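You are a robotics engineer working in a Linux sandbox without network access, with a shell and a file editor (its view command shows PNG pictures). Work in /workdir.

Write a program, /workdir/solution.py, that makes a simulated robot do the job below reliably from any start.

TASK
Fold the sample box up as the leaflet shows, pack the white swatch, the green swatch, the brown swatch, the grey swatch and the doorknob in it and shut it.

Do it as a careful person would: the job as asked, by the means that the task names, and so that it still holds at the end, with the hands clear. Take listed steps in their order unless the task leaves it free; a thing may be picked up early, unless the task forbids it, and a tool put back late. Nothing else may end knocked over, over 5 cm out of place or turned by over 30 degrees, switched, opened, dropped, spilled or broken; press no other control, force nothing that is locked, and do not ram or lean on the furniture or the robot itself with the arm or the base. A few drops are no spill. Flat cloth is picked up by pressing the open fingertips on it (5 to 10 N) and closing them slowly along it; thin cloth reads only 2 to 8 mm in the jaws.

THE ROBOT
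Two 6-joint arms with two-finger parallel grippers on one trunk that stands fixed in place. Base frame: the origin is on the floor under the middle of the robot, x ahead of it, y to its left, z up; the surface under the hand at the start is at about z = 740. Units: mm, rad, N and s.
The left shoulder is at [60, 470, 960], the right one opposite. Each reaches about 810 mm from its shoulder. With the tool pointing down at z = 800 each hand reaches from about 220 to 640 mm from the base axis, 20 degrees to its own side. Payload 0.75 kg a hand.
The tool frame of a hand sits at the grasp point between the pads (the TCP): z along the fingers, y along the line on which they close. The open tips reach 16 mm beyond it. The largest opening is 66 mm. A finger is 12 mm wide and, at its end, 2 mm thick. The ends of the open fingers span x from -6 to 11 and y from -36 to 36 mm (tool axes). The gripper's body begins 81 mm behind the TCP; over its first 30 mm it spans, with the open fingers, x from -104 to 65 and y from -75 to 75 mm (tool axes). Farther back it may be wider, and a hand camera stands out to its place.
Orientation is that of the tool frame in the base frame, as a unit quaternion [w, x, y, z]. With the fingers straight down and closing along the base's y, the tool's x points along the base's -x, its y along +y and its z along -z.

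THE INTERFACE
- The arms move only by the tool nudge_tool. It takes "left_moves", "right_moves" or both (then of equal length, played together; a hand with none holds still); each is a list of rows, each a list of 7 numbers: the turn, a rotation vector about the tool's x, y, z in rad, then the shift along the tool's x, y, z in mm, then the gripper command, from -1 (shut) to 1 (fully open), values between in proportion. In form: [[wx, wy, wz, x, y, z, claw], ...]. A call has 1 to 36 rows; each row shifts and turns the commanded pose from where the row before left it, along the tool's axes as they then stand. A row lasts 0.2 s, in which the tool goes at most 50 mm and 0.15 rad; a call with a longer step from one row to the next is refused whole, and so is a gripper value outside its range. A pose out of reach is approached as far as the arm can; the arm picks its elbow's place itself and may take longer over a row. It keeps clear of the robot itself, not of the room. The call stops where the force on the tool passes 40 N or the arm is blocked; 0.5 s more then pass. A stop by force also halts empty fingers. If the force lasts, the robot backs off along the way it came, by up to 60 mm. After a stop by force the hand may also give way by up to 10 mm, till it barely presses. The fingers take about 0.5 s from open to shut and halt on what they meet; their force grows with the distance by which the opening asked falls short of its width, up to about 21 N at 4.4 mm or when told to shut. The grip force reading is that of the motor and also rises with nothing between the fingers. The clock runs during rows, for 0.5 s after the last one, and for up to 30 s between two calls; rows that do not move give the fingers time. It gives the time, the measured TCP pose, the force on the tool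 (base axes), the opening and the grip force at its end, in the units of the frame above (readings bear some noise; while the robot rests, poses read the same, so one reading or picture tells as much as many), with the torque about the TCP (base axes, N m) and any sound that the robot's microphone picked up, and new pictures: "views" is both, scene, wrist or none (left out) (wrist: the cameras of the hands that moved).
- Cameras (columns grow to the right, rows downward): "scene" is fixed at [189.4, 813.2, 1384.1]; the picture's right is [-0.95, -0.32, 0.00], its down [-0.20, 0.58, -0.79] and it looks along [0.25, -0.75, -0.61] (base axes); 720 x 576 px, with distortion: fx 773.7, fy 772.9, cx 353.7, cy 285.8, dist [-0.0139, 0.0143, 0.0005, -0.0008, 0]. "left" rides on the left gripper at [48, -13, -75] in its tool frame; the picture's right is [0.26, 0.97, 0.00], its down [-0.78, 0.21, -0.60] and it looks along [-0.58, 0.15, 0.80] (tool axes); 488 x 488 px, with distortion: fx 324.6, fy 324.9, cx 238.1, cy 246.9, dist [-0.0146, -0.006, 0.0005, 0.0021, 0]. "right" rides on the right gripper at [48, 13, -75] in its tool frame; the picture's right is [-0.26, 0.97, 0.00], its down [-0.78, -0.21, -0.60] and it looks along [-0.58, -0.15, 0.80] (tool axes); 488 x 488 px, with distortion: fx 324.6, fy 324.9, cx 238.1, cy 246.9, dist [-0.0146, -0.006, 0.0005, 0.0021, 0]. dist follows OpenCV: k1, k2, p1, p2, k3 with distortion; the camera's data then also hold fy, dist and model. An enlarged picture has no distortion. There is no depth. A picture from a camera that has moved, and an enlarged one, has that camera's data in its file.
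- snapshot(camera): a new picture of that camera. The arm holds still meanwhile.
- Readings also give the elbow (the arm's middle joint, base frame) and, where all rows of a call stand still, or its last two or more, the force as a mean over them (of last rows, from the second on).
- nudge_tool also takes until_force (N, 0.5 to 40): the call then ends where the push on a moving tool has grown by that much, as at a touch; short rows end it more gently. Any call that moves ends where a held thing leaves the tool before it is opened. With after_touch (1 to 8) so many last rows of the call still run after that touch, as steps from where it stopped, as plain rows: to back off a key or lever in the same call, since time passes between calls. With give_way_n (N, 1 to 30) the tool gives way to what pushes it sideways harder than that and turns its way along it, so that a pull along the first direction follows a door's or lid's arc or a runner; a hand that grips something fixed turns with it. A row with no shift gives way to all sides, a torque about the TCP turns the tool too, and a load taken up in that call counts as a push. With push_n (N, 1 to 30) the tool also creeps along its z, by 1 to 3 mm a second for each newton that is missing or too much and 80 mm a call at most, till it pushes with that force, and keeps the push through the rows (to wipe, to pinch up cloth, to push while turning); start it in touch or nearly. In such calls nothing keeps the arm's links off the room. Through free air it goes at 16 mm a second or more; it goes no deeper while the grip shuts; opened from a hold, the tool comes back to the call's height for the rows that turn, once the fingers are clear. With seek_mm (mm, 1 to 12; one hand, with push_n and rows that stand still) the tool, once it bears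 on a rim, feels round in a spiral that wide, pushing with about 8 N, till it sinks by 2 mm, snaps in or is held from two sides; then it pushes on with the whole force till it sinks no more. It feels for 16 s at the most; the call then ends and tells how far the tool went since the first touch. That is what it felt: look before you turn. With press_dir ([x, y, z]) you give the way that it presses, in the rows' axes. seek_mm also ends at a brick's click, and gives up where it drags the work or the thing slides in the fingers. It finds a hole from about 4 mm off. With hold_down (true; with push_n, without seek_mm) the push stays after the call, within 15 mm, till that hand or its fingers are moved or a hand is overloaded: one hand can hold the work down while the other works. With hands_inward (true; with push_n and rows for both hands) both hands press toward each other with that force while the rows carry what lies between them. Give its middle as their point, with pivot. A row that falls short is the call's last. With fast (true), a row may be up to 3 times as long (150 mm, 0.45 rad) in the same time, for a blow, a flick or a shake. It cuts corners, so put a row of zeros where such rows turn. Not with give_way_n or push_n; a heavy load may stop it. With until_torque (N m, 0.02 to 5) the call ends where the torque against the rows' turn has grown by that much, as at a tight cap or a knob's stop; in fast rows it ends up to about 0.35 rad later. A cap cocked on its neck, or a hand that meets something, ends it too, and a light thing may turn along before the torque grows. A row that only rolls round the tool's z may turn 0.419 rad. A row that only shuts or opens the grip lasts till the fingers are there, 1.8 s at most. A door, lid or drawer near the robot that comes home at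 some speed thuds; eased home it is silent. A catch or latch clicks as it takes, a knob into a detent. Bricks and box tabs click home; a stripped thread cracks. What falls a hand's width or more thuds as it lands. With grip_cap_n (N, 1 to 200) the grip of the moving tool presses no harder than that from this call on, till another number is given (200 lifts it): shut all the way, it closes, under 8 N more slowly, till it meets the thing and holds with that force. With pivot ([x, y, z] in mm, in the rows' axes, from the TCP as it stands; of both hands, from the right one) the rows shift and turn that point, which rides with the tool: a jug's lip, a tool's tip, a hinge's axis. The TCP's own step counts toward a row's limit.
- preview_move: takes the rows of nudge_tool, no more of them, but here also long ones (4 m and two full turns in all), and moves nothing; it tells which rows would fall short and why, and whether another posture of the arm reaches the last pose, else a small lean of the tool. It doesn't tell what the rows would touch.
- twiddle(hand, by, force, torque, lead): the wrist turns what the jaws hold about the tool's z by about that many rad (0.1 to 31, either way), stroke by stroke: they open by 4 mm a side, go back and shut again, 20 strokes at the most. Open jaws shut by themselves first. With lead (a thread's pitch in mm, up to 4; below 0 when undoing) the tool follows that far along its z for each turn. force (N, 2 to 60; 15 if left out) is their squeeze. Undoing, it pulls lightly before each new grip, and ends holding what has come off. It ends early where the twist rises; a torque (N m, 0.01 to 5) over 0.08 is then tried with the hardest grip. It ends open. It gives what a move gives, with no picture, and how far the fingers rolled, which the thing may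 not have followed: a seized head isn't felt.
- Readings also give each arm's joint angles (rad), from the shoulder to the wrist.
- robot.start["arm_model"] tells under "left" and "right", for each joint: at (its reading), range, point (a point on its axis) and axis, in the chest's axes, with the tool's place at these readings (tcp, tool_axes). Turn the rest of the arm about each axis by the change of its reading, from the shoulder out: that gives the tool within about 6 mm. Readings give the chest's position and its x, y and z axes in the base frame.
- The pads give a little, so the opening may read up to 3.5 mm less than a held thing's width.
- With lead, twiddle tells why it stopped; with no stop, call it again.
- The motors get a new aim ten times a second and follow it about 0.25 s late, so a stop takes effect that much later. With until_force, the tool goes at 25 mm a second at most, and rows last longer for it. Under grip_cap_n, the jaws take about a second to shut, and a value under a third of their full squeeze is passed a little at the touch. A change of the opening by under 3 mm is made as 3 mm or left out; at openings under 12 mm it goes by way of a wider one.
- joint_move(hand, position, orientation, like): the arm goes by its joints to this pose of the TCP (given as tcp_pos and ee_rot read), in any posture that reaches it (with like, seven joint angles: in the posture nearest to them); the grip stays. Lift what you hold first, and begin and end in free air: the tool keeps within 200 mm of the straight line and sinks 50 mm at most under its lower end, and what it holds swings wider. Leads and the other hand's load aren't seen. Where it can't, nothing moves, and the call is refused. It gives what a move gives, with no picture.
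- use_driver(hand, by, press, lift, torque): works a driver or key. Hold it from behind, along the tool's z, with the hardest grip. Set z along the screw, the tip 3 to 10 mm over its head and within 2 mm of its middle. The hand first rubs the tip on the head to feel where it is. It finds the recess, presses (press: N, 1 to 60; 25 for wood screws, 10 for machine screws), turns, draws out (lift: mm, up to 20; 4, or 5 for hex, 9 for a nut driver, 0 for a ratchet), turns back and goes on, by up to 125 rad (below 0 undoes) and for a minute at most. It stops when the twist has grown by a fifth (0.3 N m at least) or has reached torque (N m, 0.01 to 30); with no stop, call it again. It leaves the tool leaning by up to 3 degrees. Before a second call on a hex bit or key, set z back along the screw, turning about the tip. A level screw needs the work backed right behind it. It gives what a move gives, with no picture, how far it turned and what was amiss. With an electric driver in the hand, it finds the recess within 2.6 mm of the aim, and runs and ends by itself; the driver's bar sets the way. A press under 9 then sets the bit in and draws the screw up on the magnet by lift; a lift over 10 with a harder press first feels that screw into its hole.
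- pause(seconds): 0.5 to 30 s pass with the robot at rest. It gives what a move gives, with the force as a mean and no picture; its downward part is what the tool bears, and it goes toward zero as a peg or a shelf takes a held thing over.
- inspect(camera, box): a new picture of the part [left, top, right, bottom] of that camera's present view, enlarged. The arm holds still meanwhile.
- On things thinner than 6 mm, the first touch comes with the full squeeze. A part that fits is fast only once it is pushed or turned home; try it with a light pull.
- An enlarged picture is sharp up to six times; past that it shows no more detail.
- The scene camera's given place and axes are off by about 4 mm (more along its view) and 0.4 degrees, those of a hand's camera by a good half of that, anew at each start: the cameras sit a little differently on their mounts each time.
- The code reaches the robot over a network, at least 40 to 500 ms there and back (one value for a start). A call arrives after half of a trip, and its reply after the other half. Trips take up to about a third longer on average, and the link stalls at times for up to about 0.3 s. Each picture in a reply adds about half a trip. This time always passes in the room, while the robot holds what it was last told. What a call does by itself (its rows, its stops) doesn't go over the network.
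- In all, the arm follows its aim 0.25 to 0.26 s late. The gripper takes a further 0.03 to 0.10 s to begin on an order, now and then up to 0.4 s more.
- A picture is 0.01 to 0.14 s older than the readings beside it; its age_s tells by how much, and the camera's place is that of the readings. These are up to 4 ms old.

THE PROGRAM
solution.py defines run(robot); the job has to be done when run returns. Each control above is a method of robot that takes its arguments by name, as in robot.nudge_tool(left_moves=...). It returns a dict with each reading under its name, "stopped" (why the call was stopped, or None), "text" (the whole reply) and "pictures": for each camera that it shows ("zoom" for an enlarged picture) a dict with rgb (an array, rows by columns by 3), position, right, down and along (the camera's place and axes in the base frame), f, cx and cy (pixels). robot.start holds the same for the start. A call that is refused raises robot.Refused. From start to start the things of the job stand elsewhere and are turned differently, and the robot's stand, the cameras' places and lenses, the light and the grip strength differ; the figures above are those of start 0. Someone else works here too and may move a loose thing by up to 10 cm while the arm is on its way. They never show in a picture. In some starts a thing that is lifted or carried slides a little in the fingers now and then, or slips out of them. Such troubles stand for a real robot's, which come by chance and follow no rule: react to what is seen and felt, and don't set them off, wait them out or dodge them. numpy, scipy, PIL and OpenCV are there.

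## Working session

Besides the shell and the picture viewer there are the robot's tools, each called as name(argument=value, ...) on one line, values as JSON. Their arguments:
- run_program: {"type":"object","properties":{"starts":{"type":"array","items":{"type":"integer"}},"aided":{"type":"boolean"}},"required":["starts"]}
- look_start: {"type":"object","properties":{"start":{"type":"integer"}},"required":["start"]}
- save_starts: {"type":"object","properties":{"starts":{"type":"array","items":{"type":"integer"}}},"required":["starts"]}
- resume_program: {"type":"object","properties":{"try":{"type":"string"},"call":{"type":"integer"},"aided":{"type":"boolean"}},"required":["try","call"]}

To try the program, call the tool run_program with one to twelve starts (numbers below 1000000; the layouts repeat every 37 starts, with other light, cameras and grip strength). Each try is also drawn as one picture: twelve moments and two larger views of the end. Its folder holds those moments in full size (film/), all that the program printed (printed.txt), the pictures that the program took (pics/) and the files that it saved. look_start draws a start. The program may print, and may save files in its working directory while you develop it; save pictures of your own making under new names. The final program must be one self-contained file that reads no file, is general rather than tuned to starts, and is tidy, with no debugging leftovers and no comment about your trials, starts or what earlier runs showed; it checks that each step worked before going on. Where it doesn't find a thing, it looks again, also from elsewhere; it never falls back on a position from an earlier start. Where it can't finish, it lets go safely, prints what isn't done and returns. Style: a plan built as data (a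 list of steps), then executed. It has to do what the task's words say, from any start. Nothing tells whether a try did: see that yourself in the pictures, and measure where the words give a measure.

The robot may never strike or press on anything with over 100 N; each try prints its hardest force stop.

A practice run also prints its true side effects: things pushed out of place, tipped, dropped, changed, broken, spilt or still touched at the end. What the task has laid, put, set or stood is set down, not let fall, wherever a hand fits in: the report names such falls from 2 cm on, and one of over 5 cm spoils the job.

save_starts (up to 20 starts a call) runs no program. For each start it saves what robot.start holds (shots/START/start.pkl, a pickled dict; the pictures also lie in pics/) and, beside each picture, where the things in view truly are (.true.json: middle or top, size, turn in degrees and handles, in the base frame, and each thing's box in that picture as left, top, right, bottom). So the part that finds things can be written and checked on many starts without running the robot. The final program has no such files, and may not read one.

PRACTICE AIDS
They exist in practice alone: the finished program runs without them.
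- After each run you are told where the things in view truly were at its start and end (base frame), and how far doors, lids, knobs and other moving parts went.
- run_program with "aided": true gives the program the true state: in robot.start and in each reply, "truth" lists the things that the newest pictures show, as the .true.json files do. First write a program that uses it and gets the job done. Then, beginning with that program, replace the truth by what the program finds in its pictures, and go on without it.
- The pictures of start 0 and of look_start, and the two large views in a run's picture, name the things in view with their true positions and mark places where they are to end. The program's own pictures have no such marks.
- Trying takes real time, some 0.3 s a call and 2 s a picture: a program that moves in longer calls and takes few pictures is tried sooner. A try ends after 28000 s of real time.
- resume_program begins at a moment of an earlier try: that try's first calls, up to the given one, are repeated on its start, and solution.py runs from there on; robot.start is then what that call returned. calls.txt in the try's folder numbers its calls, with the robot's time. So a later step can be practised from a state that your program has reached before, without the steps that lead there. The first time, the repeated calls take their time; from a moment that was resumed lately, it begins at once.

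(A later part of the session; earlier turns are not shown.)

```bash
cd /workdir; cat $(ls -d runs/* | tail -1)/printed.txt
```

```text
/workdir/runs/004_start0 True
0.0 [317.4, 156.3, 1019.8] [-0.005, 0.002, 1.0, 0.008] [-0.7, -0.1, 0.2] [0.885, 0.175, 0.0, 1.482, 0.0, 1.504, 0.881] 66.0 None
0.8 [317.1, 156.8, 1019.8] [-0.006, 0.002, 1.0, 0.009] [-2.7, 2.9, -1.3] [0.885, 0.175, 0.0, 1.482, 0.0, 1.508, 0.881] 66.0 None
1.7 [317.1, 156.7, 1019.8] [-0.006, 0.002, 1.0, 0.009] [-2.5, 3.2, -1.9] [0.885, 0.175, 0.0, 1.482, 0.0, 1.508, 0.881] 66.0 None
2.5 [317.1, 156.7, 1019.9] [-0.006, 0.002, 1.0, 0.009] [-2.4, 3.4, -0.5] [0.885, 0.175, 0.0, 1.482, 0.0, 1.508, 0.881] 66.0 None
clock: 2.5
left_tcp_pos: [317.1, 156.7, 1019.9]
left_ee_rot: [-0.006, 0.002, 1.0, 0.009]
left_ft_force: [-2.4, 3.4, -0.5]
left_mean force: [-2.56, 2.71, -2.02]
left_moment: [-0.11, -0.03, 0.01]
left_width: 66.0
left_finger_force: 0.3
left_joint angles: [0.885, 0.175, 0.0, 1.482, 0.0, 1.508, 0.881]
left_elbow: [129.9, 383.9, 1245.0]
right_tcp_pos: [337.8, -98.8, 1015.5]
right_ee_rot: [-0.008, -0.002, 1.0, -0.009]
right_ft_force: [-1.7, -0.9, -0.8]
right_mean force: [-0.94, -1.33, -0.47]
right_moment: [0.04, -0.06, -0.03]
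right_width: 66.0
right_finger_force: 0.0
right_joint angles: [0.927, 0.387, 0.0, 1.185, 0.003, 1.593, 0.922]
right_elbow: [161.2, -334.9, 1215.0]
left joints allow a turn about the tool's z of: [3.84, -2.094]
chest position: [0.0, -0.1, 960.0]
chest axes: [[1.0, 0.0, 0.0], [0.0, 1.0, 0.0], [0.0, 0.0, 1.0]]
['stopped', 'text', 'clock', 'left_tcp_pos', 'left_ee_rot', 'left_ft_force', 'left_mean force', 'left_moment', 'left_width', 'left_finger_force', 'left_joint angles', 'left_elbow', 'right_tcp_pos', 'right_ee_rot', 'right_ft_force', 'right_mean force', 'right_moment', 'right_width', 'right_finger_force', 'right_joint angles', 'right_elbow', "left joints allow a turn about the tool's z of", 'chest position', 'chest axes', 'pictures']
4.0 [317.0, 156.1, 926.1] [-0.003, 0.002, 1.0, 0.004] [0.1, -1.9, 3.3] [0.885, 0.239, 0.0, 1.71, 0.0, 1.201, 0.88] 66.0 None
4.8 [316.9, 156.3, 925.3] [-0.003, 0.002, 1.0, 0.004] [0.6, -1.0, 3.7] [0.885, 0.241, 0.0, 1.714, 0.0, 1.197, 0.88] 66.0 None
6.3 [316.7, 157.2, 1011.5] [-0.012, 0.001, 1.0, 0.017] [-0.2, 0.2, -5.0] [0.885, 0.188, 0.0, 1.491, -0.002, 1.503, 0.881] 66.0 None
7.2 [316.6, 157.0, 1012.4] [-0.012, 0.001, 1.0, 0.017] [1.2, -1.5, -4.3] [0.885, 0.188, 0.0, 1.489, -0.002, 1.506, 0.881] 66.0 None
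8.6 [317.4, 155.9, 926.1] [-0.002, 0.002, 1.0, 0.004] [0.5, -0.3, 2.7] [0.885, 0.241, 0.0, 1.71, -0.002, 1.201, 0.88] 66.0 None
9.5 [316.9, 156.4, 924.7] [-0.002, 0.002, 1.0, 0.005] [-0.7, -0.5, 3.0] [0.885, 0.243, 0.0, 1.712, -0.002, 1.199, 0.88] 66.0 None
10.9 [317.3, 156.7, 1012.1] [-0.012, 0.001, 1.0, 0.017] [1.2, -1.2, -3.5] [0.885, 0.192, 0.0, 1.485, -0.002, 1.508, 0.881] 66.0 None
11.8 [317.4, 156.7, 1013.0] [-0.012, 0.001, 1.0, 0.017] [-0.4, -0.3, -4.2] [0.885, 0.19, 0.0, 1.482, -0.002, 1.51, 0.881] 66.0 None
12.7 [318.0, 155.8, 1013.2] [-0.011, 0.001, 1.0, 0.015] [3.9, -5.0, -0.7] [0.885, 0.19, 0.0, 1.482, -0.002, 1.504, 0.881] 66.0 None
13.5 [319.0, 154.8, 1013.1] [-0.009, 0.002, 1.0, 0.012] [5.3, -7.1, 2.6] [0.885, 0.19, 0.0, 1.482, -0.002, 1.499, 0.881] 66.0 None
14.4 [319.0, 154.5, 1011.8] [-0.008, 0.002, 1.0, 0.011] [6.9, -7.2, 2.2] [0.885, 0.19, 0.0, 1.487, -0.002, 1.491, 0.881] 66.0 None
15.2 [318.8, 154.6, 1009.8] [-0.008, 0.002, 1.0, 0.011] [4.5, -5.7, 1.8] [0.885, 0.19, 0.0, 1.494, -0.002, 1.484, 0.881] 66.0 None
16.1 [318.8, 154.8, 1008.5] [-0.007, 0.002, 1.0, 0.011] [5.3, -6.8, 2.2] [0.885, 0.19, 0.0, 1.499, -0.002, 1.478, 0.881] 66.0 None
16.9 [318.6, 154.9, 1006.6] [-0.007, 0.002, 1.0, 0.011] [5.1, -6.0, 2.0] [0.885, 0.19, 0.0, 1.504, -0.002, 1.473, 0.881] 66.0 None
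17.8 [318.7, 154.7, 1005.0] [-0.007, 0.002, 1.0, 0.01] [5.3, -5.9, 1.5] [0.885, 0.19, 0.0, 1.51, -0.002, 1.466, 0.881] 66.0 None
18.7 [318.5, 155.0, 1003.4] [-0.007, 0.002, 1.0, 0.01] [4.9, -6.4, 2.6] [0.885, 0.188, 0.0, 1.517, -0.002, 1.459, 0.881] 66.0 None
19.5 [317.3, 156.5, 1000.5] [-0.009, 0.002, 1.0, 0.013] [6.3, -8.2, 1.6] [0.885, 0.188, 0.0, 1.527, -0.002, 1.456, 0.881] 66.0 None
20.4 [317.0, 157.2, 1000.0] [-0.009, 0.002, 1.0, 0.013] [5.7, -8.8, 1.3] [0.883, 0.185, 0.0, 1.532, -0.002, 1.454, 0.88] 66.0 None
21.2 [316.5, 158.8, 1001.2] [-0.008, 0.002, 1.0, 0.012] [5.3, -8.0, 2.0] [0.881, 0.178, 0.0, 1.539, -0.002, 1.454, 0.878] 66.0 None
22.1 [316.7, 161.7, 1001.1] [-0.009, 0.002, 1.0, 0.013] [5.8, -8.0, 2.6] [0.878, 0.173, 0.0, 1.546, -0.002, 1.452, 0.873] 66.0 None
23.0 [316.2, 163.4, 1000.7] [-0.009, 0.002, 1.0, 0.013] [6.1, -8.5, 2.2] [0.876, 0.169, 0.0, 1.553, -0.002, 1.449, 0.871] 66.0 None
23.8 [316.4, 165.0, 1000.5] [-0.009, 0.001, 1.0, 0.013] [5.9, -7.9, 1.2] [0.873, 0.164, 0.0, 1.56, -0.002, 1.447, 0.869] 66.0 None
24.7 [316.5, 167.9, 1000.6] [-0.009, 0.001, 1.0, 0.013] [5.3, -7.8, 1.2] [0.867, 0.159, 0.0, 1.569, -0.002, 1.445, 0.866] 66.0 None
25.5 [316.8, 169.4, 1000.7] [-0.009, 0.002, 1.0, 0.012] [6.3, -7.8, 1.8] [0.866, 0.154, 0.0, 1.574, -0.002, 1.443, 0.862] 66.0 None
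26.4 [317.0, 169.8, 1001.0] [-0.009, 0.001, 1.0, 0.012] [2.7, -4.0, -1.0] [0.864, 0.154, 0.0, 1.574, -0.002, 1.443, 0.86] 66.0 None
27.2 [316.7, 169.9, 1001.1] [-0.009, 0.001, 1.0, 0.013] [-0.8, 2.4, -3.2] [0.864, 0.154, 0.0, 1.574, -0.002, 1.445, 0.86] 66.0 None
28.1 [317.0, 169.3, 1002.8] [-0.008, 0.001, 1.0, 0.012] [-2.8, 5.0, -3.0] [0.864, 0.152, 0.0, 1.569, -0.002, 1.447, 0.86] 66.0 None
28.9 [316.8, 167.9, 1003.9] [-0.007, 0.001, 1.0, 0.01] [-4.9, 6.3, -3.1] [0.867, 0.154, 0.0, 1.566, -0.002, 1.449, 0.864] 66.0 None
29.8 [316.6, 166.4, 1004.3] [-0.006, 0.001, 1.0, 0.01] [-5.1, 7.4, -3.5] [0.871, 0.155, 0.0, 1.56, -0.002, 1.449, 0.867] 66.0 None
30.7 [316.6, 163.4, 1004.0] [-0.006, 0.001, 1.0, 0.01] [-4.6, 7.2, -2.0] [0.874, 0.162, 0.0, 1.55, -0.002, 1.45, 0.871] 66.0 None
31.5 [317.5, 161.9, 1004.5] [-0.006, 0.001, 1.0, 0.009] [-5.8, 7.2, -2.7] [0.876, 0.168, 0.0, 1.543, -0.002, 1.454, 0.873] 66.0 None
32.4 [316.9, 159.3, 1003.9] [-0.006, 0.002, 1.0, 0.009] [-5.8, 7.1, -3.0] [0.881, 0.173, 0.0, 1.538, -0.002, 1.454, 0.876] 66.0 None
{'stopped': None, 'text': 'left hand would fall short: row 1 (row 1: the arm is stretched; short by 224.0 mm and 0.0 rad; no clear posture reaches the last pose from here)', 'left hand would fall short': 'row 1 (row 1: the arm is stretched; short by 224.0 mm and 0.0 rad; no clear posture reaches the last pose from here)', 'pictures': {}}
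43.6 [317.5, 156.5, 759.6] [-0.002, 0.003, 1.0, 0.003] [0.7, 0.4, 0.4] [0.883, 0.553, 0.0, 1.862, -0.002, 0.733, 0.88] 66.0 stopped in row 26 (left hand): the force on the tool changed by as much as was asked; the commanded pose now lies on the row's line, as far along as the tool got
clock: 43.6
left_tcp_pos: [317.5, 156.5, 759.6]
left_ee_rot: [-0.002, 0.003, 1.0, 0.003]
left_ft_force: [0.7, 0.4, 0.4]
left_moment: [-0.18, -0.01, -0.02]
left_width: 66.0
left_finger_force: 0.1
left_joint angles: [0.883, 0.553, 0.0, 1.862, -0.002, 0.733, 0.88]
left_elbow: [192.1, 309.1, 1183.9]
right_tcp_pos: [338.1, -98.9, 1015.5]
right_ee_rot: [-0.009, -0.002, 1.0, -0.009]
right_ft_force: [-0.1, 0.3, 0.1]
right_moment: [0.02, -0.02, -0.03]
right_width: 66.0
right_finger_force: 0.0
right_joint angles: [0.925, 0.387, 0.0, 1.183, 0.003, 1.595, 0.922]
right_elbow: [161.2, -334.9, 1215.0]
left joints allow a turn about the tool's z of: [3.84, -2.094]
chest position: [0.0, -0.1, 960.0]
chest axes: [[1.0, 0.0, 0.0], [0.0, 1.0, 0.0], [0.0, 0.0, 1.0]]
stopped in row 26 (left hand): the force on the tool changed by as much as was asked; the commanded pose now lies on the row's line, as far along as the tool got
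44.5 [317.5, 156.5, 759.7] [-0.002, 0.003, 1.0, 0.003] [-1.1, 0.3, 0.7] [0.883, 0.553, 0.0, 1.862, -0.002, 0.733, 0.88] 66.0 None
45.3 [317.5, 156.5, 759.7] [-0.002, 0.003, 1.0, 0.003] [0.1, 0.3, 0.1] [0.883, 0.553, 0.0, 1.862, -0.002, 0.733, 0.88] 66.0 None
46.2 [317.5, 156.5, 759.7] [-0.001, 0.003, 1.0, 0.003] [-0.2, 0.2, 0.9] [0.883, 0.553, 0.0, 1.862, -0.002, 0.733, 0.88] 66.0 None
47.0 [317.8, 156.1, 759.7] [-0.001, 0.003, 1.0, 0.003] [-1.0, 1.5, 4.8] [0.883, 0.553, 0.0, 1.862, -0.003, 0.731, 0.88] 66.0 None
47.9 [317.8, 156.1, 759.7] [-0.001, 0.003, 1.0, 0.003] [-3.6, 4.4, 9.8] [0.885, 0.553, 0.0, 1.862, -0.003, 0.731, 0.88] 66.0 None
48.8 [317.9, 156.1, 759.6] [0.0, 0.003, 1.0, 0.003] [-5.2, 5.3, 17.4] [0.885, 0.553, 0.0, 1.862, -0.003, 0.73, 0.88] 66.0 None
49.6 [317.9, 156.1, 759.6] [0.0, 0.003, 1.0, 0.003] [-6.9, 7.8, 23.8] [0.885, 0.555, 0.0, 1.862, -0.003, 0.73, 0.88] 66.0 None
50.5 [318.0, 156.0, 759.5] [0.0, 0.003, 1.0, 0.003] [-8.0, 10.0, 29.5] [0.885, 0.555, 0.0, 1.862, -0.003, 0.73, 0.88] 66.0 None
51.3 [318.2, 155.9, 759.4] [0.0, 0.003, 1.0, 0.003] [-10.1, 11.2, 34.9] [0.885, 0.555, 0.0, 1.862, -0.005, 0.73, 0.88] 66.0 None
52.4 [318.0, 155.9, 759.6] [0.0, 0.003, 1.0, 0.004] [-1.3, 1.1, 1.5] [0.885, 0.555, 0.0, 1.862, -0.005, 0.731, 0.881] 66.0 stopped in row 1 (left hand): the force on the tool passed its limit at 40 N (the readings are from after the stop); the commanded pose is now the measured one
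53.3 [318.0, 155.9, 759.6] [0.0, 0.003, 1.0, 0.004] [-4.3, 5.2, 3.9] [0.885, 0.555, 0.0, 1.861, -0.005, 0.731, 0.881] 66.0 None
54.1 [317.7, 156.3, 759.7] [-0.001, 0.003, 1.0, 0.005] [-1.2, -0.4, -1.5] [0.885, 0.555, 0.0, 1.861, -0.005, 0.735, 0.881] 66.0 None
55.0 [317.0, 157.1, 761.0] [-0.004, 0.003, 1.0, 0.006] [2.7, -4.3, -5.4] [0.885, 0.552, 0.0, 1.861, -0.003, 0.744, 0.881] 66.0 None
55.8 [316.8, 157.2, 765.4] [-0.003, 0.003, 1.0, 0.007] [3.5, -4.2, -5.0] [0.885, 0.541, 0.0, 1.861, -0.003, 0.756, 0.881] 66.0 None
56.7 [316.9, 157.3, 770.3] [-0.003, 0.003, 1.0, 0.006] [2.3, -4.1, -5.4] [0.885, 0.529, 0.0, 1.861, -0.003, 0.766, 0.881] 66.0 None
57.6 [316.8, 157.5, 775.1] [-0.003, 0.003, 1.0, 0.007] [2.8, -3.8, -4.8] [0.885, 0.517, 0.0, 1.861, -0.003, 0.78, 0.881] 66.0 None
58.4 [316.6, 157.8, 780.2] [-0.003, 0.003, 1.0, 0.007] [2.7, -3.5, -5.6] [0.885, 0.503, 0.0, 1.861, -0.003, 0.792, 0.881] 66.0 None
59.3 [316.4, 158.2, 785.3] [-0.003, 0.003, 1.0, 0.007] [1.9, -2.8, -5.1] [0.885, 0.492, 0.0, 1.861, -0.003, 0.805, 0.881] 66.0 None
60.1 [315.5, 159.1, 789.2] [-0.005, 0.003, 1.0, 0.009] [0.9, -1.3, -5.5] [0.885, 0.482, 0.0, 1.861, -0.003, 0.82, 0.881] 66.0 None
```

```bash
cd /workdir
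cat > kin.py <<'E'
import numpy as np, cv2
from scipy.spatial.transform import Rotation as Rot
TABLE=740.
SHOULDER={'left':np.array([60.,470,960]),'right':np.array([60.,-470,960])}
SIGN={'left':np.array([-1,1,1,-1,1,-1.]),'right':np.ones(6)}
UP,FORE,HAND,BEND=305.9,300.,199.7,0.1974
QMIN=np.array([-3.054,-1.815,0.035,-3.054,-1.8326,-3.054]); QMAX=np.array([3.054,1.2217,3.1067,3.054,2.199,3.054])
def rz(a): c,s=np.cos(a),np.sin(a); return np.array([[c,-s,0],[s,c,0],[0,0,1.]])
def ry(a): c,s=np.cos(a),np.sin(a); return np.array([[c,0,s],[0,1.,0],[-s,0,c]])
def rx(a): c,s=np.cos(a),np.sin(a); return np.array([[1.,0,0],[0,c,-s],[0,s,c]])
def rv(w): return cv2.Rodrigues(np.asarray(w,float))[0]
def lg(R): return Rot.from_matrix(R).as_rotvec()
def unit(v): v=np.asarray(v,float); return v/np.linalg.norm(v)
def pose(R=np.eye(3),p=(0,0,0)):
    T=np.eye(4); T[:3,:3]=R; T[:3,3]=p; return T
def inv(T): return pose(T[:3,:3].T,-T[:3,:3].T@T[:3,3])
def tf(T,P): return np.asarray(P,float)@T[:3,:3].T+T[:3,3]
def chain(h,q):
    A=rz(q[0]); e=SHOULDER[h]+A@ry(q[1]+BEND)[:,2]*UP
    B=A@ry(q[1]+q[2]); w=e+B[:,2]*FORE
    C=B@rz(q[3]); R=C@ry(q[4])@rz(q[5])
    pts=np.array([SHOULDER[h],SHOULDER[h],e,w,w,w]); ax=np.array([[0,0,1.],A[:,1],A[:,1],B[:,2],C[:,1],R[:,2]])
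    return pose(R,w+R[:,2]*HAND),pts,ax
def fk(h,q): return chain(h,q)[0]
def jac(h,q):
    T,p,a=chain(h,q); return np.vstack([np.cross(a,T[:3,3]-p).T,a.T])
def ik(h,T,near=None):
    R=T[:3,:3]; w=T[:3,3]-R[:,2]*HAND-SHOULDER[h]
    a=np.arctan2(w[1],w[0]); r=np.hypot(w[0],w[1]); d=np.hypot(r,w[2])
    if d>UP+FORE-0.5: return None
    el=np.arctan2(r,w[2])
    t1=el-np.arccos((UP**2+d*d-FORE**2)/(2*UP*d)); t2=el+np.arccos((FORE**2+d*d-UP**2)/(2*FORE*d))
    M=(rz(a)@ry(t2)).T@R
    q5=np.arccos(np.clip(M[2,2],-1,1)); q4=np.arctan2(M[1,2],M[0,2]); q6=np.arctan2(M[2,1],-M[2,0])
    wr=lambda x:(x+np.pi)%(2*np.pi)-np.pi
    c=[np.array([a,t1-BEND,t2-t1+BEND,q4,q5,q6]),np.array([a,t1-BEND,t2-t1+BEND,wr(q4+np.pi),-q5,wr(q6+np.pi)])]
    if near is None: return c[0]
    return min(c,key=lambda q:np.abs(q-near).sum())
def joints(r,h): return np.delete(np.array(r[h+'_joint angles']),2)*SIGN[h]
def read(r,h):
    w,x,y,z=r[h+'_ee_rot']; return pose(Rot.from_quat([x,y,z,w]).as_matrix(),r[h+'_tcp_pos'])
def lerp(A,B,t): return pose(A[:3,:3]@rv(lg(A[:3,:3].T@B[:3,:3])*t),A[:3,3]*(1-t)+B[:3,3]*t)
def aim(z,x):
    z=unit(z); x=unit(np.asarray(x,float)-z*np.dot(x,z)); return np.column_stack([x,np.cross(z,x),z])
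def campose(p): return pose(np.column_stack([p['right'],p['down'],p['along']]),p['position'])
def project(p,C,P):
    X=tf(inv(C),P); z=np.maximum(X[...,2],1e-3); x=X[...,0]/z; y=X[...,1]/z
    if 'dist' in p:
        k1,k2,p1,p2,_=p['dist']; r=np.minimum(x*x+y*y,3); g=1+k1*r+k2*r*r
        x,y=x*g+2*p1*x*y+p2*(r+2*x*x),y*g+p1*(r+2*y*y)+2*p2*x*y
    return np.stack([x*p['f']+p['cx'],y*p.get('fy',p['f'])+p['cy']],-1)
E
cat > rig0.py <<'E'
from kin import *
class Rig:
    def __init__(s,robot):
        s.robot=robot; s.r=robot.start; s.cmd={h:read(s.r,h) for h in SIGN}; s.grip={h:1. for h in SIGN}
    def rows(s,h,Ts,gs):
        out=[]
        for T,g in zip(Ts,gs):
            D=inv(s.cmd[h])@T; out.append([*map(float,lg(D[:3,:3])),*map(float,D[:3,3]),float(g)]); s.cmd[h]=T; s.grip[h]=g
        return out
    def go(s,views=None,step=40,**tg):
        n=1
        for h,T in tg.items():
            D=inv(s.cmd[h])@T; n=max(n,int(np.ceil(max(np.linalg.norm(D[:3,3])/step,np.linalg.norm(lg(D[:3,:3]))/0.14))))
        kw={h+'_moves':s.rows(h,[lerp(s.cmd[h],T,min(1,(i+1)/n)) for i in range(n+2)],[s.grip[h]]*(n+2)) for h,T in tg.items()}
        if views: kw['views']=views
        s.r=s.robot.nudge_tool(**kw)
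        if s.r['stopped']: print(s.r['stopped'])
        return s.r
E
cat > solution.py <<'E'
import sys; sys.path.insert(0,'/workdir')
from rig0 import *
import pickle
def run(robot):
    g=Rig(robot); b=[t for t in robot.start['truth'] if t['name']=='sample box'][0]
    c=np.array(b['centre']); rng=np.random.default_rng(1); log=[]
    def home(h): return pose(aim([0,0,-1],[-1,0,0]),[330,380 if h=='left' else -380,1000])
    g.go(left=home('left'),right=home('right'))
    for h in ['left','right']:
        n=0
        while n<24:
            look=c+[rng.uniform(-60,60),rng.uniform(-60,150) if h=='left' else rng.uniform(-280,-60),0]
            p=np.array([rng.uniform(250,480),look[1]+rng.uniform(-150,150),rng.uniform(870,1020)])
            z=unit([rng.uniform(-.5,.7),rng.uniform(-.9,.9),-1]); d=unit(look-p)
            if not 0.3<np.arccos(z@d)<0.85: continue
            T=pose(aim(z,-d),p); q=ik(h,T)
            if q is None or q[2]<0.7 or abs(q[5])>2.4 or abs(q[3])>1.3 or q[4]<0.4 or q[4]>2.0: continue
            ok=True
            for t in np.linspace(0,1,12):
                M=lerp(g.cmd[h],T,t); qq=ik(h,M)
                if qq is None or abs(qq[5])>2.6 or qq[4]<0.3 or abs(qq[3])>1.5 or tf(M,[-130,0,-110])[0]>590: ok=False
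            if not ok: continue
            r=g.go(views='wrist',**{h:T}); n+=1
            r=dict(r); r['h']=h; r['cmd']=T; log.append(r)
        g.go(**{h:home(h)})
    pickle.dump((robot.start,log),open('cal.pkl','wb'))
E
```

```text
(no output)
```

run_program(starts=[4,17,26], aided=true)

```text
start 4: the program ran to its end; ended at 159 s after 51 calls; force stops 0; side effects: none; picture: runs/005_start4/film.png
truly, at the start (base frame, mm): sample box middle [484.0, 71.0, 741.0], turned 157.0 degrees; white swatch middle [312.0, 304.0, 749.0], turned -2.0 degrees; sample box inside top [484.0, 70.0, 743.0], turned 157.0 degrees; green swatch middle [417.0, 392.0, 749.0], turned -6.0 degrees; brown swatch middle [536.0, 405.0, 749.0], turned -44.0 degrees; grey swatch middle [391.0, -368.0, 749.0], turned 113.0 degrees; doorknob middle [586.0, -402.0, 751.0], turned -33.0 degrees; sample box right front ear middle [410.0, 231.0, 741.0], turned to -0.0 degrees (shut 90.0, open 0.0); sample box right side middle [363.0, 124.0, 741.0], turned to 0.0 degrees (shut 90.0, open 0.0); sample box right lid wing middle [280.0, -94.0, 741.0], turned to 0.0 degrees (shut 90.0, open 0.0); sample box front wall middle [531.0, 179.0, 741.0], turned to -0.0 degrees (shut 90.0, open 0.0); sample box lid middle [393.0, -139.0, 741.0], turned to 0.0 degrees (shut 90.0, open 0.0); sample box wall top middle [542.0, 205.0, 741.0], turned to -0.0 degrees (shut 90.0, open 0.0); sample box right back ear middle [317.0, 16.0, 741.0], turned to 0.0 degrees (shut 90.0, open 0.0); sample box back wall middle [438.0, -37.0, 741.0], turned to -0.0 degrees (shut 90.0, open 0.0); sample box inner wall middle [554.0, 231.0, 741.0], turned to -0.0 degrees (shut 90.0, open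 0.0)
truly, at the end (base frame, mm): sample box middle [484.0, 71.0, 741.0], turned 157.0 degrees; white swatch middle [312.0, 304.0, 749.0], turned -2.0 degrees; sample box inside top [484.0, 70.0, 743.0], turned 157.0 degrees; green swatch middle [417.0, 392.0, 749.0], turned -6.0 degrees; brown swatch middle [536.0, 405.0, 749.0], turned -44.0 degrees; grey swatch middle [391.0, -368.0, 749.0], turned 113.0 degrees; doorknob middle [586.0, -402.0, 751.0], turned -33.0 degrees; sample box lid flap middle [351.0, -238.0, 741.0], turned to 0.0 degrees (shut 90.0, open 0.0); sample box right front ear middle [410.0, 231.0, 741.0], turned to -0.0 degrees (shut 90.0, open 0.0); sample box lid middle [393.0, -139.0, 741.0], turned to 0.0 degrees (shut 90.0, open 0.0); sample box left lid wing middle [504.0, -191.0, 741.0], turned to 0.0 degrees (shut 90.0, open 0.0); sample box right side middle [363.0, 124.0, 741.0], turned to 0.0 degrees (shut 90.0, open 0.0); sample box inner wall middle [554.0, 231.0, 741.0], turned to -0.0 degrees (shut 90.0, open 0.0); sample box wall top middle [542.0, 205.0, 741.0], turned to -0.0 degrees (shut 90.0, open 0.0); sample box right lid wing middle [280.0, -94.0, 741.0], turned to 0.0 degrees (shut 90.0, open 0.0); sample box front wall middle [531.0, 179.0, 741.0], turned to -0.0 degrees (shut 90.0, open 0.0)
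truly, parts that move: sample box right front ear turns from 90 (shut) to 0 (open) degrees: -0 at the start, -0 to -0 on the way, -0 at the end; sample box right side turns from 90 (shut) to 0 (open) degrees: 0 at the start, 0 to 0 on the way, 0 at the end; sample box right lid wing turns from 90 (shut) to 0 (open) degrees: 0 at the start, 0 to 0 on the way, 0 at the end; sample box front wall turns from 90 (shut) to 0 (open) degrees: -0 at the start, -0 to -0 on the way, -0 at the end; sample box lid turns from 90 (shut) to 0 (open) degrees: 0 at the start, 0 to 0 on the way, 0 at the end; sample box wall top turns from 90 (shut) to 0 (open) degrees: -0 at the start, -0 to -0 on the way, -0 at the end; sample box right back ear turns from 90 (shut) to 0 (open) degrees: 0 at the start, 0 to 0 on the way, 0 at the end; sample box back wall turns from 90 (shut) to 0 (open) degrees: -0 at the start, -0 to -0 on the way, -0 at the end

start 17: the program ran to its end; ended at 186 s after 51 calls; force stops 0; side effects: none; picture: runs/005_start17/film.png
truly, at the start (base frame, mm): sample box middle [458.0, -19.0, 741.0], turned -179.0 degrees; white swatch middle [418.0, 391.0, 749.0], turned 132.0 degrees; sample box inside top [458.0, -20.0, 743.0], turned -179.0 degrees; green swatch middle [637.0, 257.0, 749.0], turned 26.0 degrees; brown swatch middle [619.0, 448.0, 749.0], turned 170.0 degrees; grey swatch middle [321.0, -448.0, 749.0], turned 26.0 degrees; doorknob middle [287.0, -359.0, 751.0], turned -81.0 degrees; sample box right back ear middle [328.0, -138.0, 741.0], turned to 0.0 degrees (shut 90.0, open 0.0); sample box right side middle [326.0, -21.0, 741.0], turned to 0.0 degrees (shut 90.0, open 0.0); sample box inner wall middle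 [455.0, 156.0, 741.0], turned to -0.0 degrees (shut 90.0, open 0.0); sample box back wall middle [460.0, -136.0, 741.0], turned to -0.0 degrees (shut 90.0, open 0.0); sample box wall top middle [455.0, 128.0, 741.0], turned to -0.0 degrees (shut 90.0, open 0.0); sample box right lid wing middle [341.0, -254.0, 741.0], turned to 0.0 degrees (shut 90.0, open 0.0); sample box front wall middle [456.0, 99.0, 741.0], turned to -0.0 degrees (shut 90.0, open 0.0); sample box right front ear middle [324.0, 96.0, 741.0], turned to -0.0 degrees (shut 90.0, open 0.0); sample box lid middle [463.0, -248.0, 741.0], turned to 0.0 degrees (shut 90.0, open 0.0)
truly, at the end (base frame, mm): sample box middle [458.0, -19.0, 741.0], turned -179.0 degrees; white swatch middle [418.0, 391.0, 749.0], turned 132.0 degrees; sample box inside top [458.0, -20.0, 743.0], turned -179.0 degrees; green swatch middle [637.0, 257.0, 749.0], turned 26.0 degrees; brown swatch middle [619.0, 448.0, 749.0], turned 170.0 degrees; grey swatch middle [321.0, -448.0, 749.0], turned 26.0 degrees; doorknob middle [287.0, -359.0, 751.0], turned -81.0 degrees; sample box right lid wing middle [341.0, -254.0, 741.0], turned to 0.0 degrees (shut 90.0, open 0.0); sample box lid flap middle [465.0, -355.0, 741.0], turned to 0.0 degrees (shut 90.0, open 0.0); sample box lid middle [463.0, -248.0, 741.0], turned to 0.0 degrees (shut 90.0, open 0.0); sample box right back ear middle [328.0, -138.0, 741.0], turned to 0.0 degrees (shut 90.0, open 0.0); sample box inner wall middle [455.0, 156.0, 741.0], turned to -0.0 degrees (shut 90.0, open 0.0); sample box back wall middle [460.0, -136.0, 741.0], turned to -0.0 degrees (shut 90.0, open 0.0); sample box wall top middle [455.0, 128.0, 741.0], turned to -0.0 degrees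 (shut 90.0, open 0.0); sample box right front ear middle [324.0, 96.0, 741.0], turned to -0.0 degrees (shut 90.0, open 0.0); sample box left lid wing middle [585.0, -249.0, 741.0], turned to 0.0 degrees (shut 90.0, open 0.0)
truly, parts that move: sample box right back ear turns from 90 (shut) to 0 (open) degrees: 0 at the start, 0 to 0 on the way, 0 at the end; sample box right side turns from 90 (shut) to 0 (open) degrees: 0 at the start, 0 to 0 on the way, 0 at the end; sample box inner wall turns from 90 (shut) to 0 (open) degrees: -0 at the start, -0 to -0 on the way, -0 at the end; sample box back wall turns from 90 (shut) to 0 (open) degrees: -0 at the start, -0 to -0 on the way, -0 at the end; sample box wall top turns from 90 (shut) to 0 (open) degrees: -0 at the start, -0 to -0 on the way, -0 at the end; sample box right lid wing turns from 90 (shut) to 0 (open) degrees: 0 at the start, 0 to 0 on the way, 0 at the end; sample box front wall turns from 90 (shut) to 0 (open) degrees: -0 at the start, -0 to -0 on the way, -0 at the end; sample box right front ear turns from 90 (shut) to 0 (open) degrees: -0 at the start, -0 to -0 on the way, -0 at the end

start 26: the program ran to its end; ended at 159 s after 51 calls; force stops 0; side effects: none; picture: runs/005_start26/film.png
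truly, at the start (base frame, mm): sample box middle [470.0, 2.0, 741.0], turned 177.0 degrees; white swatch middle [401.0, 412.0, 749.0], turned 4.0 degrees; sample box inside top [470.0, 1.0, 743.0], turned 177.0 degrees; green swatch middle [537.0, 314.0, 749.0], turned 179.0 degrees; brown swatch middle [669.0, 314.0, 749.0], turned -28.0 degrees; grey swatch middle [565.0, -524.0, 749.0], turned 175.0 degrees; doorknob middle [631.0, -397.0, 751.0], turned 133.0 degrees; sample box back wall middle [464.0, -115.0, 741.0], turned to -0.0 degrees (shut 90.0, open 0.0); sample box right back ear middle [332.0, -107.0, 741.0], turned to 0.0 degrees (shut 90.0, open 0.0); sample box right lid wing middle [335.0, -223.0, 741.0], turned to 0.0 degrees (shut 90.0, open 0.0); sample box inner wall middle [480.0, 177.0, 741.0], turned to -0.0 degrees (shut 90.0, open 0.0); sample box lid middle [457.0, -226.0, 741.0], turned to 0.0 degrees (shut 90.0, open 0.0); sample box wall top middle [479.0, 148.0, 741.0], turned to -0.0 degrees (shut 90.0, open 0.0); sample box right front ear middle [345.0, 127.0, 741.0], turned to -0.0 degrees (shut 90.0, open 0.0); sample box front wall middle [477.0, 120.0, 741.0], turned to -0.0 degrees (shut 90.0, open 0.0); sample box right side middle [338.0, 10.0, 741.0], turned to 0.0 degrees (shut 90.0, open 0.0)
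truly, at the end (base frame, mm): sample box middle [470.0, 2.0, 741.0], turned 177.0 degrees; white swatch middle [401.0, 412.0, 749.0], turned 4.0 degrees; sample box inside top [470.0, 1.0, 743.0], turned 177.0 degrees; green swatch middle [537.0, 314.0, 749.0], turned 179.0 degrees; brown swatch middle [669.0, 314.0, 749.0], turned -28.0 degrees; grey swatch middle [565.0, -524.0, 749.0], turned 175.0 degrees; doorknob middle [631.0, -397.0, 751.0], turned 133.0 degrees; sample box lid flap middle [451.0, -334.0, 741.0], turned to 0.0 degrees (shut 90.0, open 0.0); sample box right lid wing middle [335.0, -223.0, 741.0], turned to 0.0 degrees (shut 90.0, open 0.0); sample box lid middle [457.0, -226.0, 741.0], turned to 0.0 degrees (shut 90.0, open 0.0); sample box inner wall middle [480.0, 177.0, 741.0], turned to -0.0 degrees (shut 90.0, open 0.0); sample box right front ear middle [345.0, 127.0, 741.0], turned to -0.0 degrees (shut 90.0, open 0.0); sample box right back ear middle [332.0, -107.0, 741.0], turned to 0.0 degrees (shut 90.0, open 0.0); sample box wall top middle [479.0, 148.0, 741.0], turned to -0.0 degrees (shut 90.0, open 0.0); sample box left lid wing middle [579.0, -237.0, 741.0], turned to 0.0 degrees (shut 90.0, open 0.0); sample box back wall middle [464.0, -115.0, 741.0], turned to -0.0 degrees (shut 90.0, open 0.0)
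truly, parts that move: sample box back wall turns from 90 (shut) to 0 (open) degrees: -0 at the start, -0 to -0 on the way, -0 at the end; sample box right back ear turns from 90 (shut) to 0 (open) degrees: 0 at the start, 0 to 0 on the way, 0 at the end; sample box right lid wing turns from 90 (shut) to 0 (open) degrees: 0 at the start, 0 to 0 on the way, 0 at the end; sample box inner wall turns from 90 (shut) to 0 (open) degrees: -0 at the start, -0 to -0 on the way, -0 at the end; sample box lid turns from 90 (shut) to 0 (open) degrees: 0 at the start, 0 to 0 on the way, 0 at the end; sample box wall top turns from 90 (shut) to 0 (open) degrees: -0 at the start, -0 to -0 on the way, -0 at the end; sample box right front ear turns from 90 (shut) to 0 (open) degrees: -0 at the start, -0 to -0 on the way, -0 at the end; sample box front wall turns from 90 (shut) to 0 (open) degrees: -0 at the start, -0 to -0 on the way, -0 at the end
```

```bash
cd /workdir; ls runs/005_start17 | head; python3 -c "
import cv2,numpy as np,glob
fs=sorted(glob.glob('runs/005_start17/pics/0*_*t.png'))[2:]
ims=[cv2.resize(cv2.imread(f),(366,366),interpolation=cv2.INTER_AREA) for f in fs[::4][:12]]
cv2.imwrite(f'/tmp/a.png',np.vstack([np.hstack(ims[i*4:i*4+4]) for i in range(3)]))
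"
```

```text
cal.pkl
calls.txt
film
film.png
pics
printed.txt
solution.py
```

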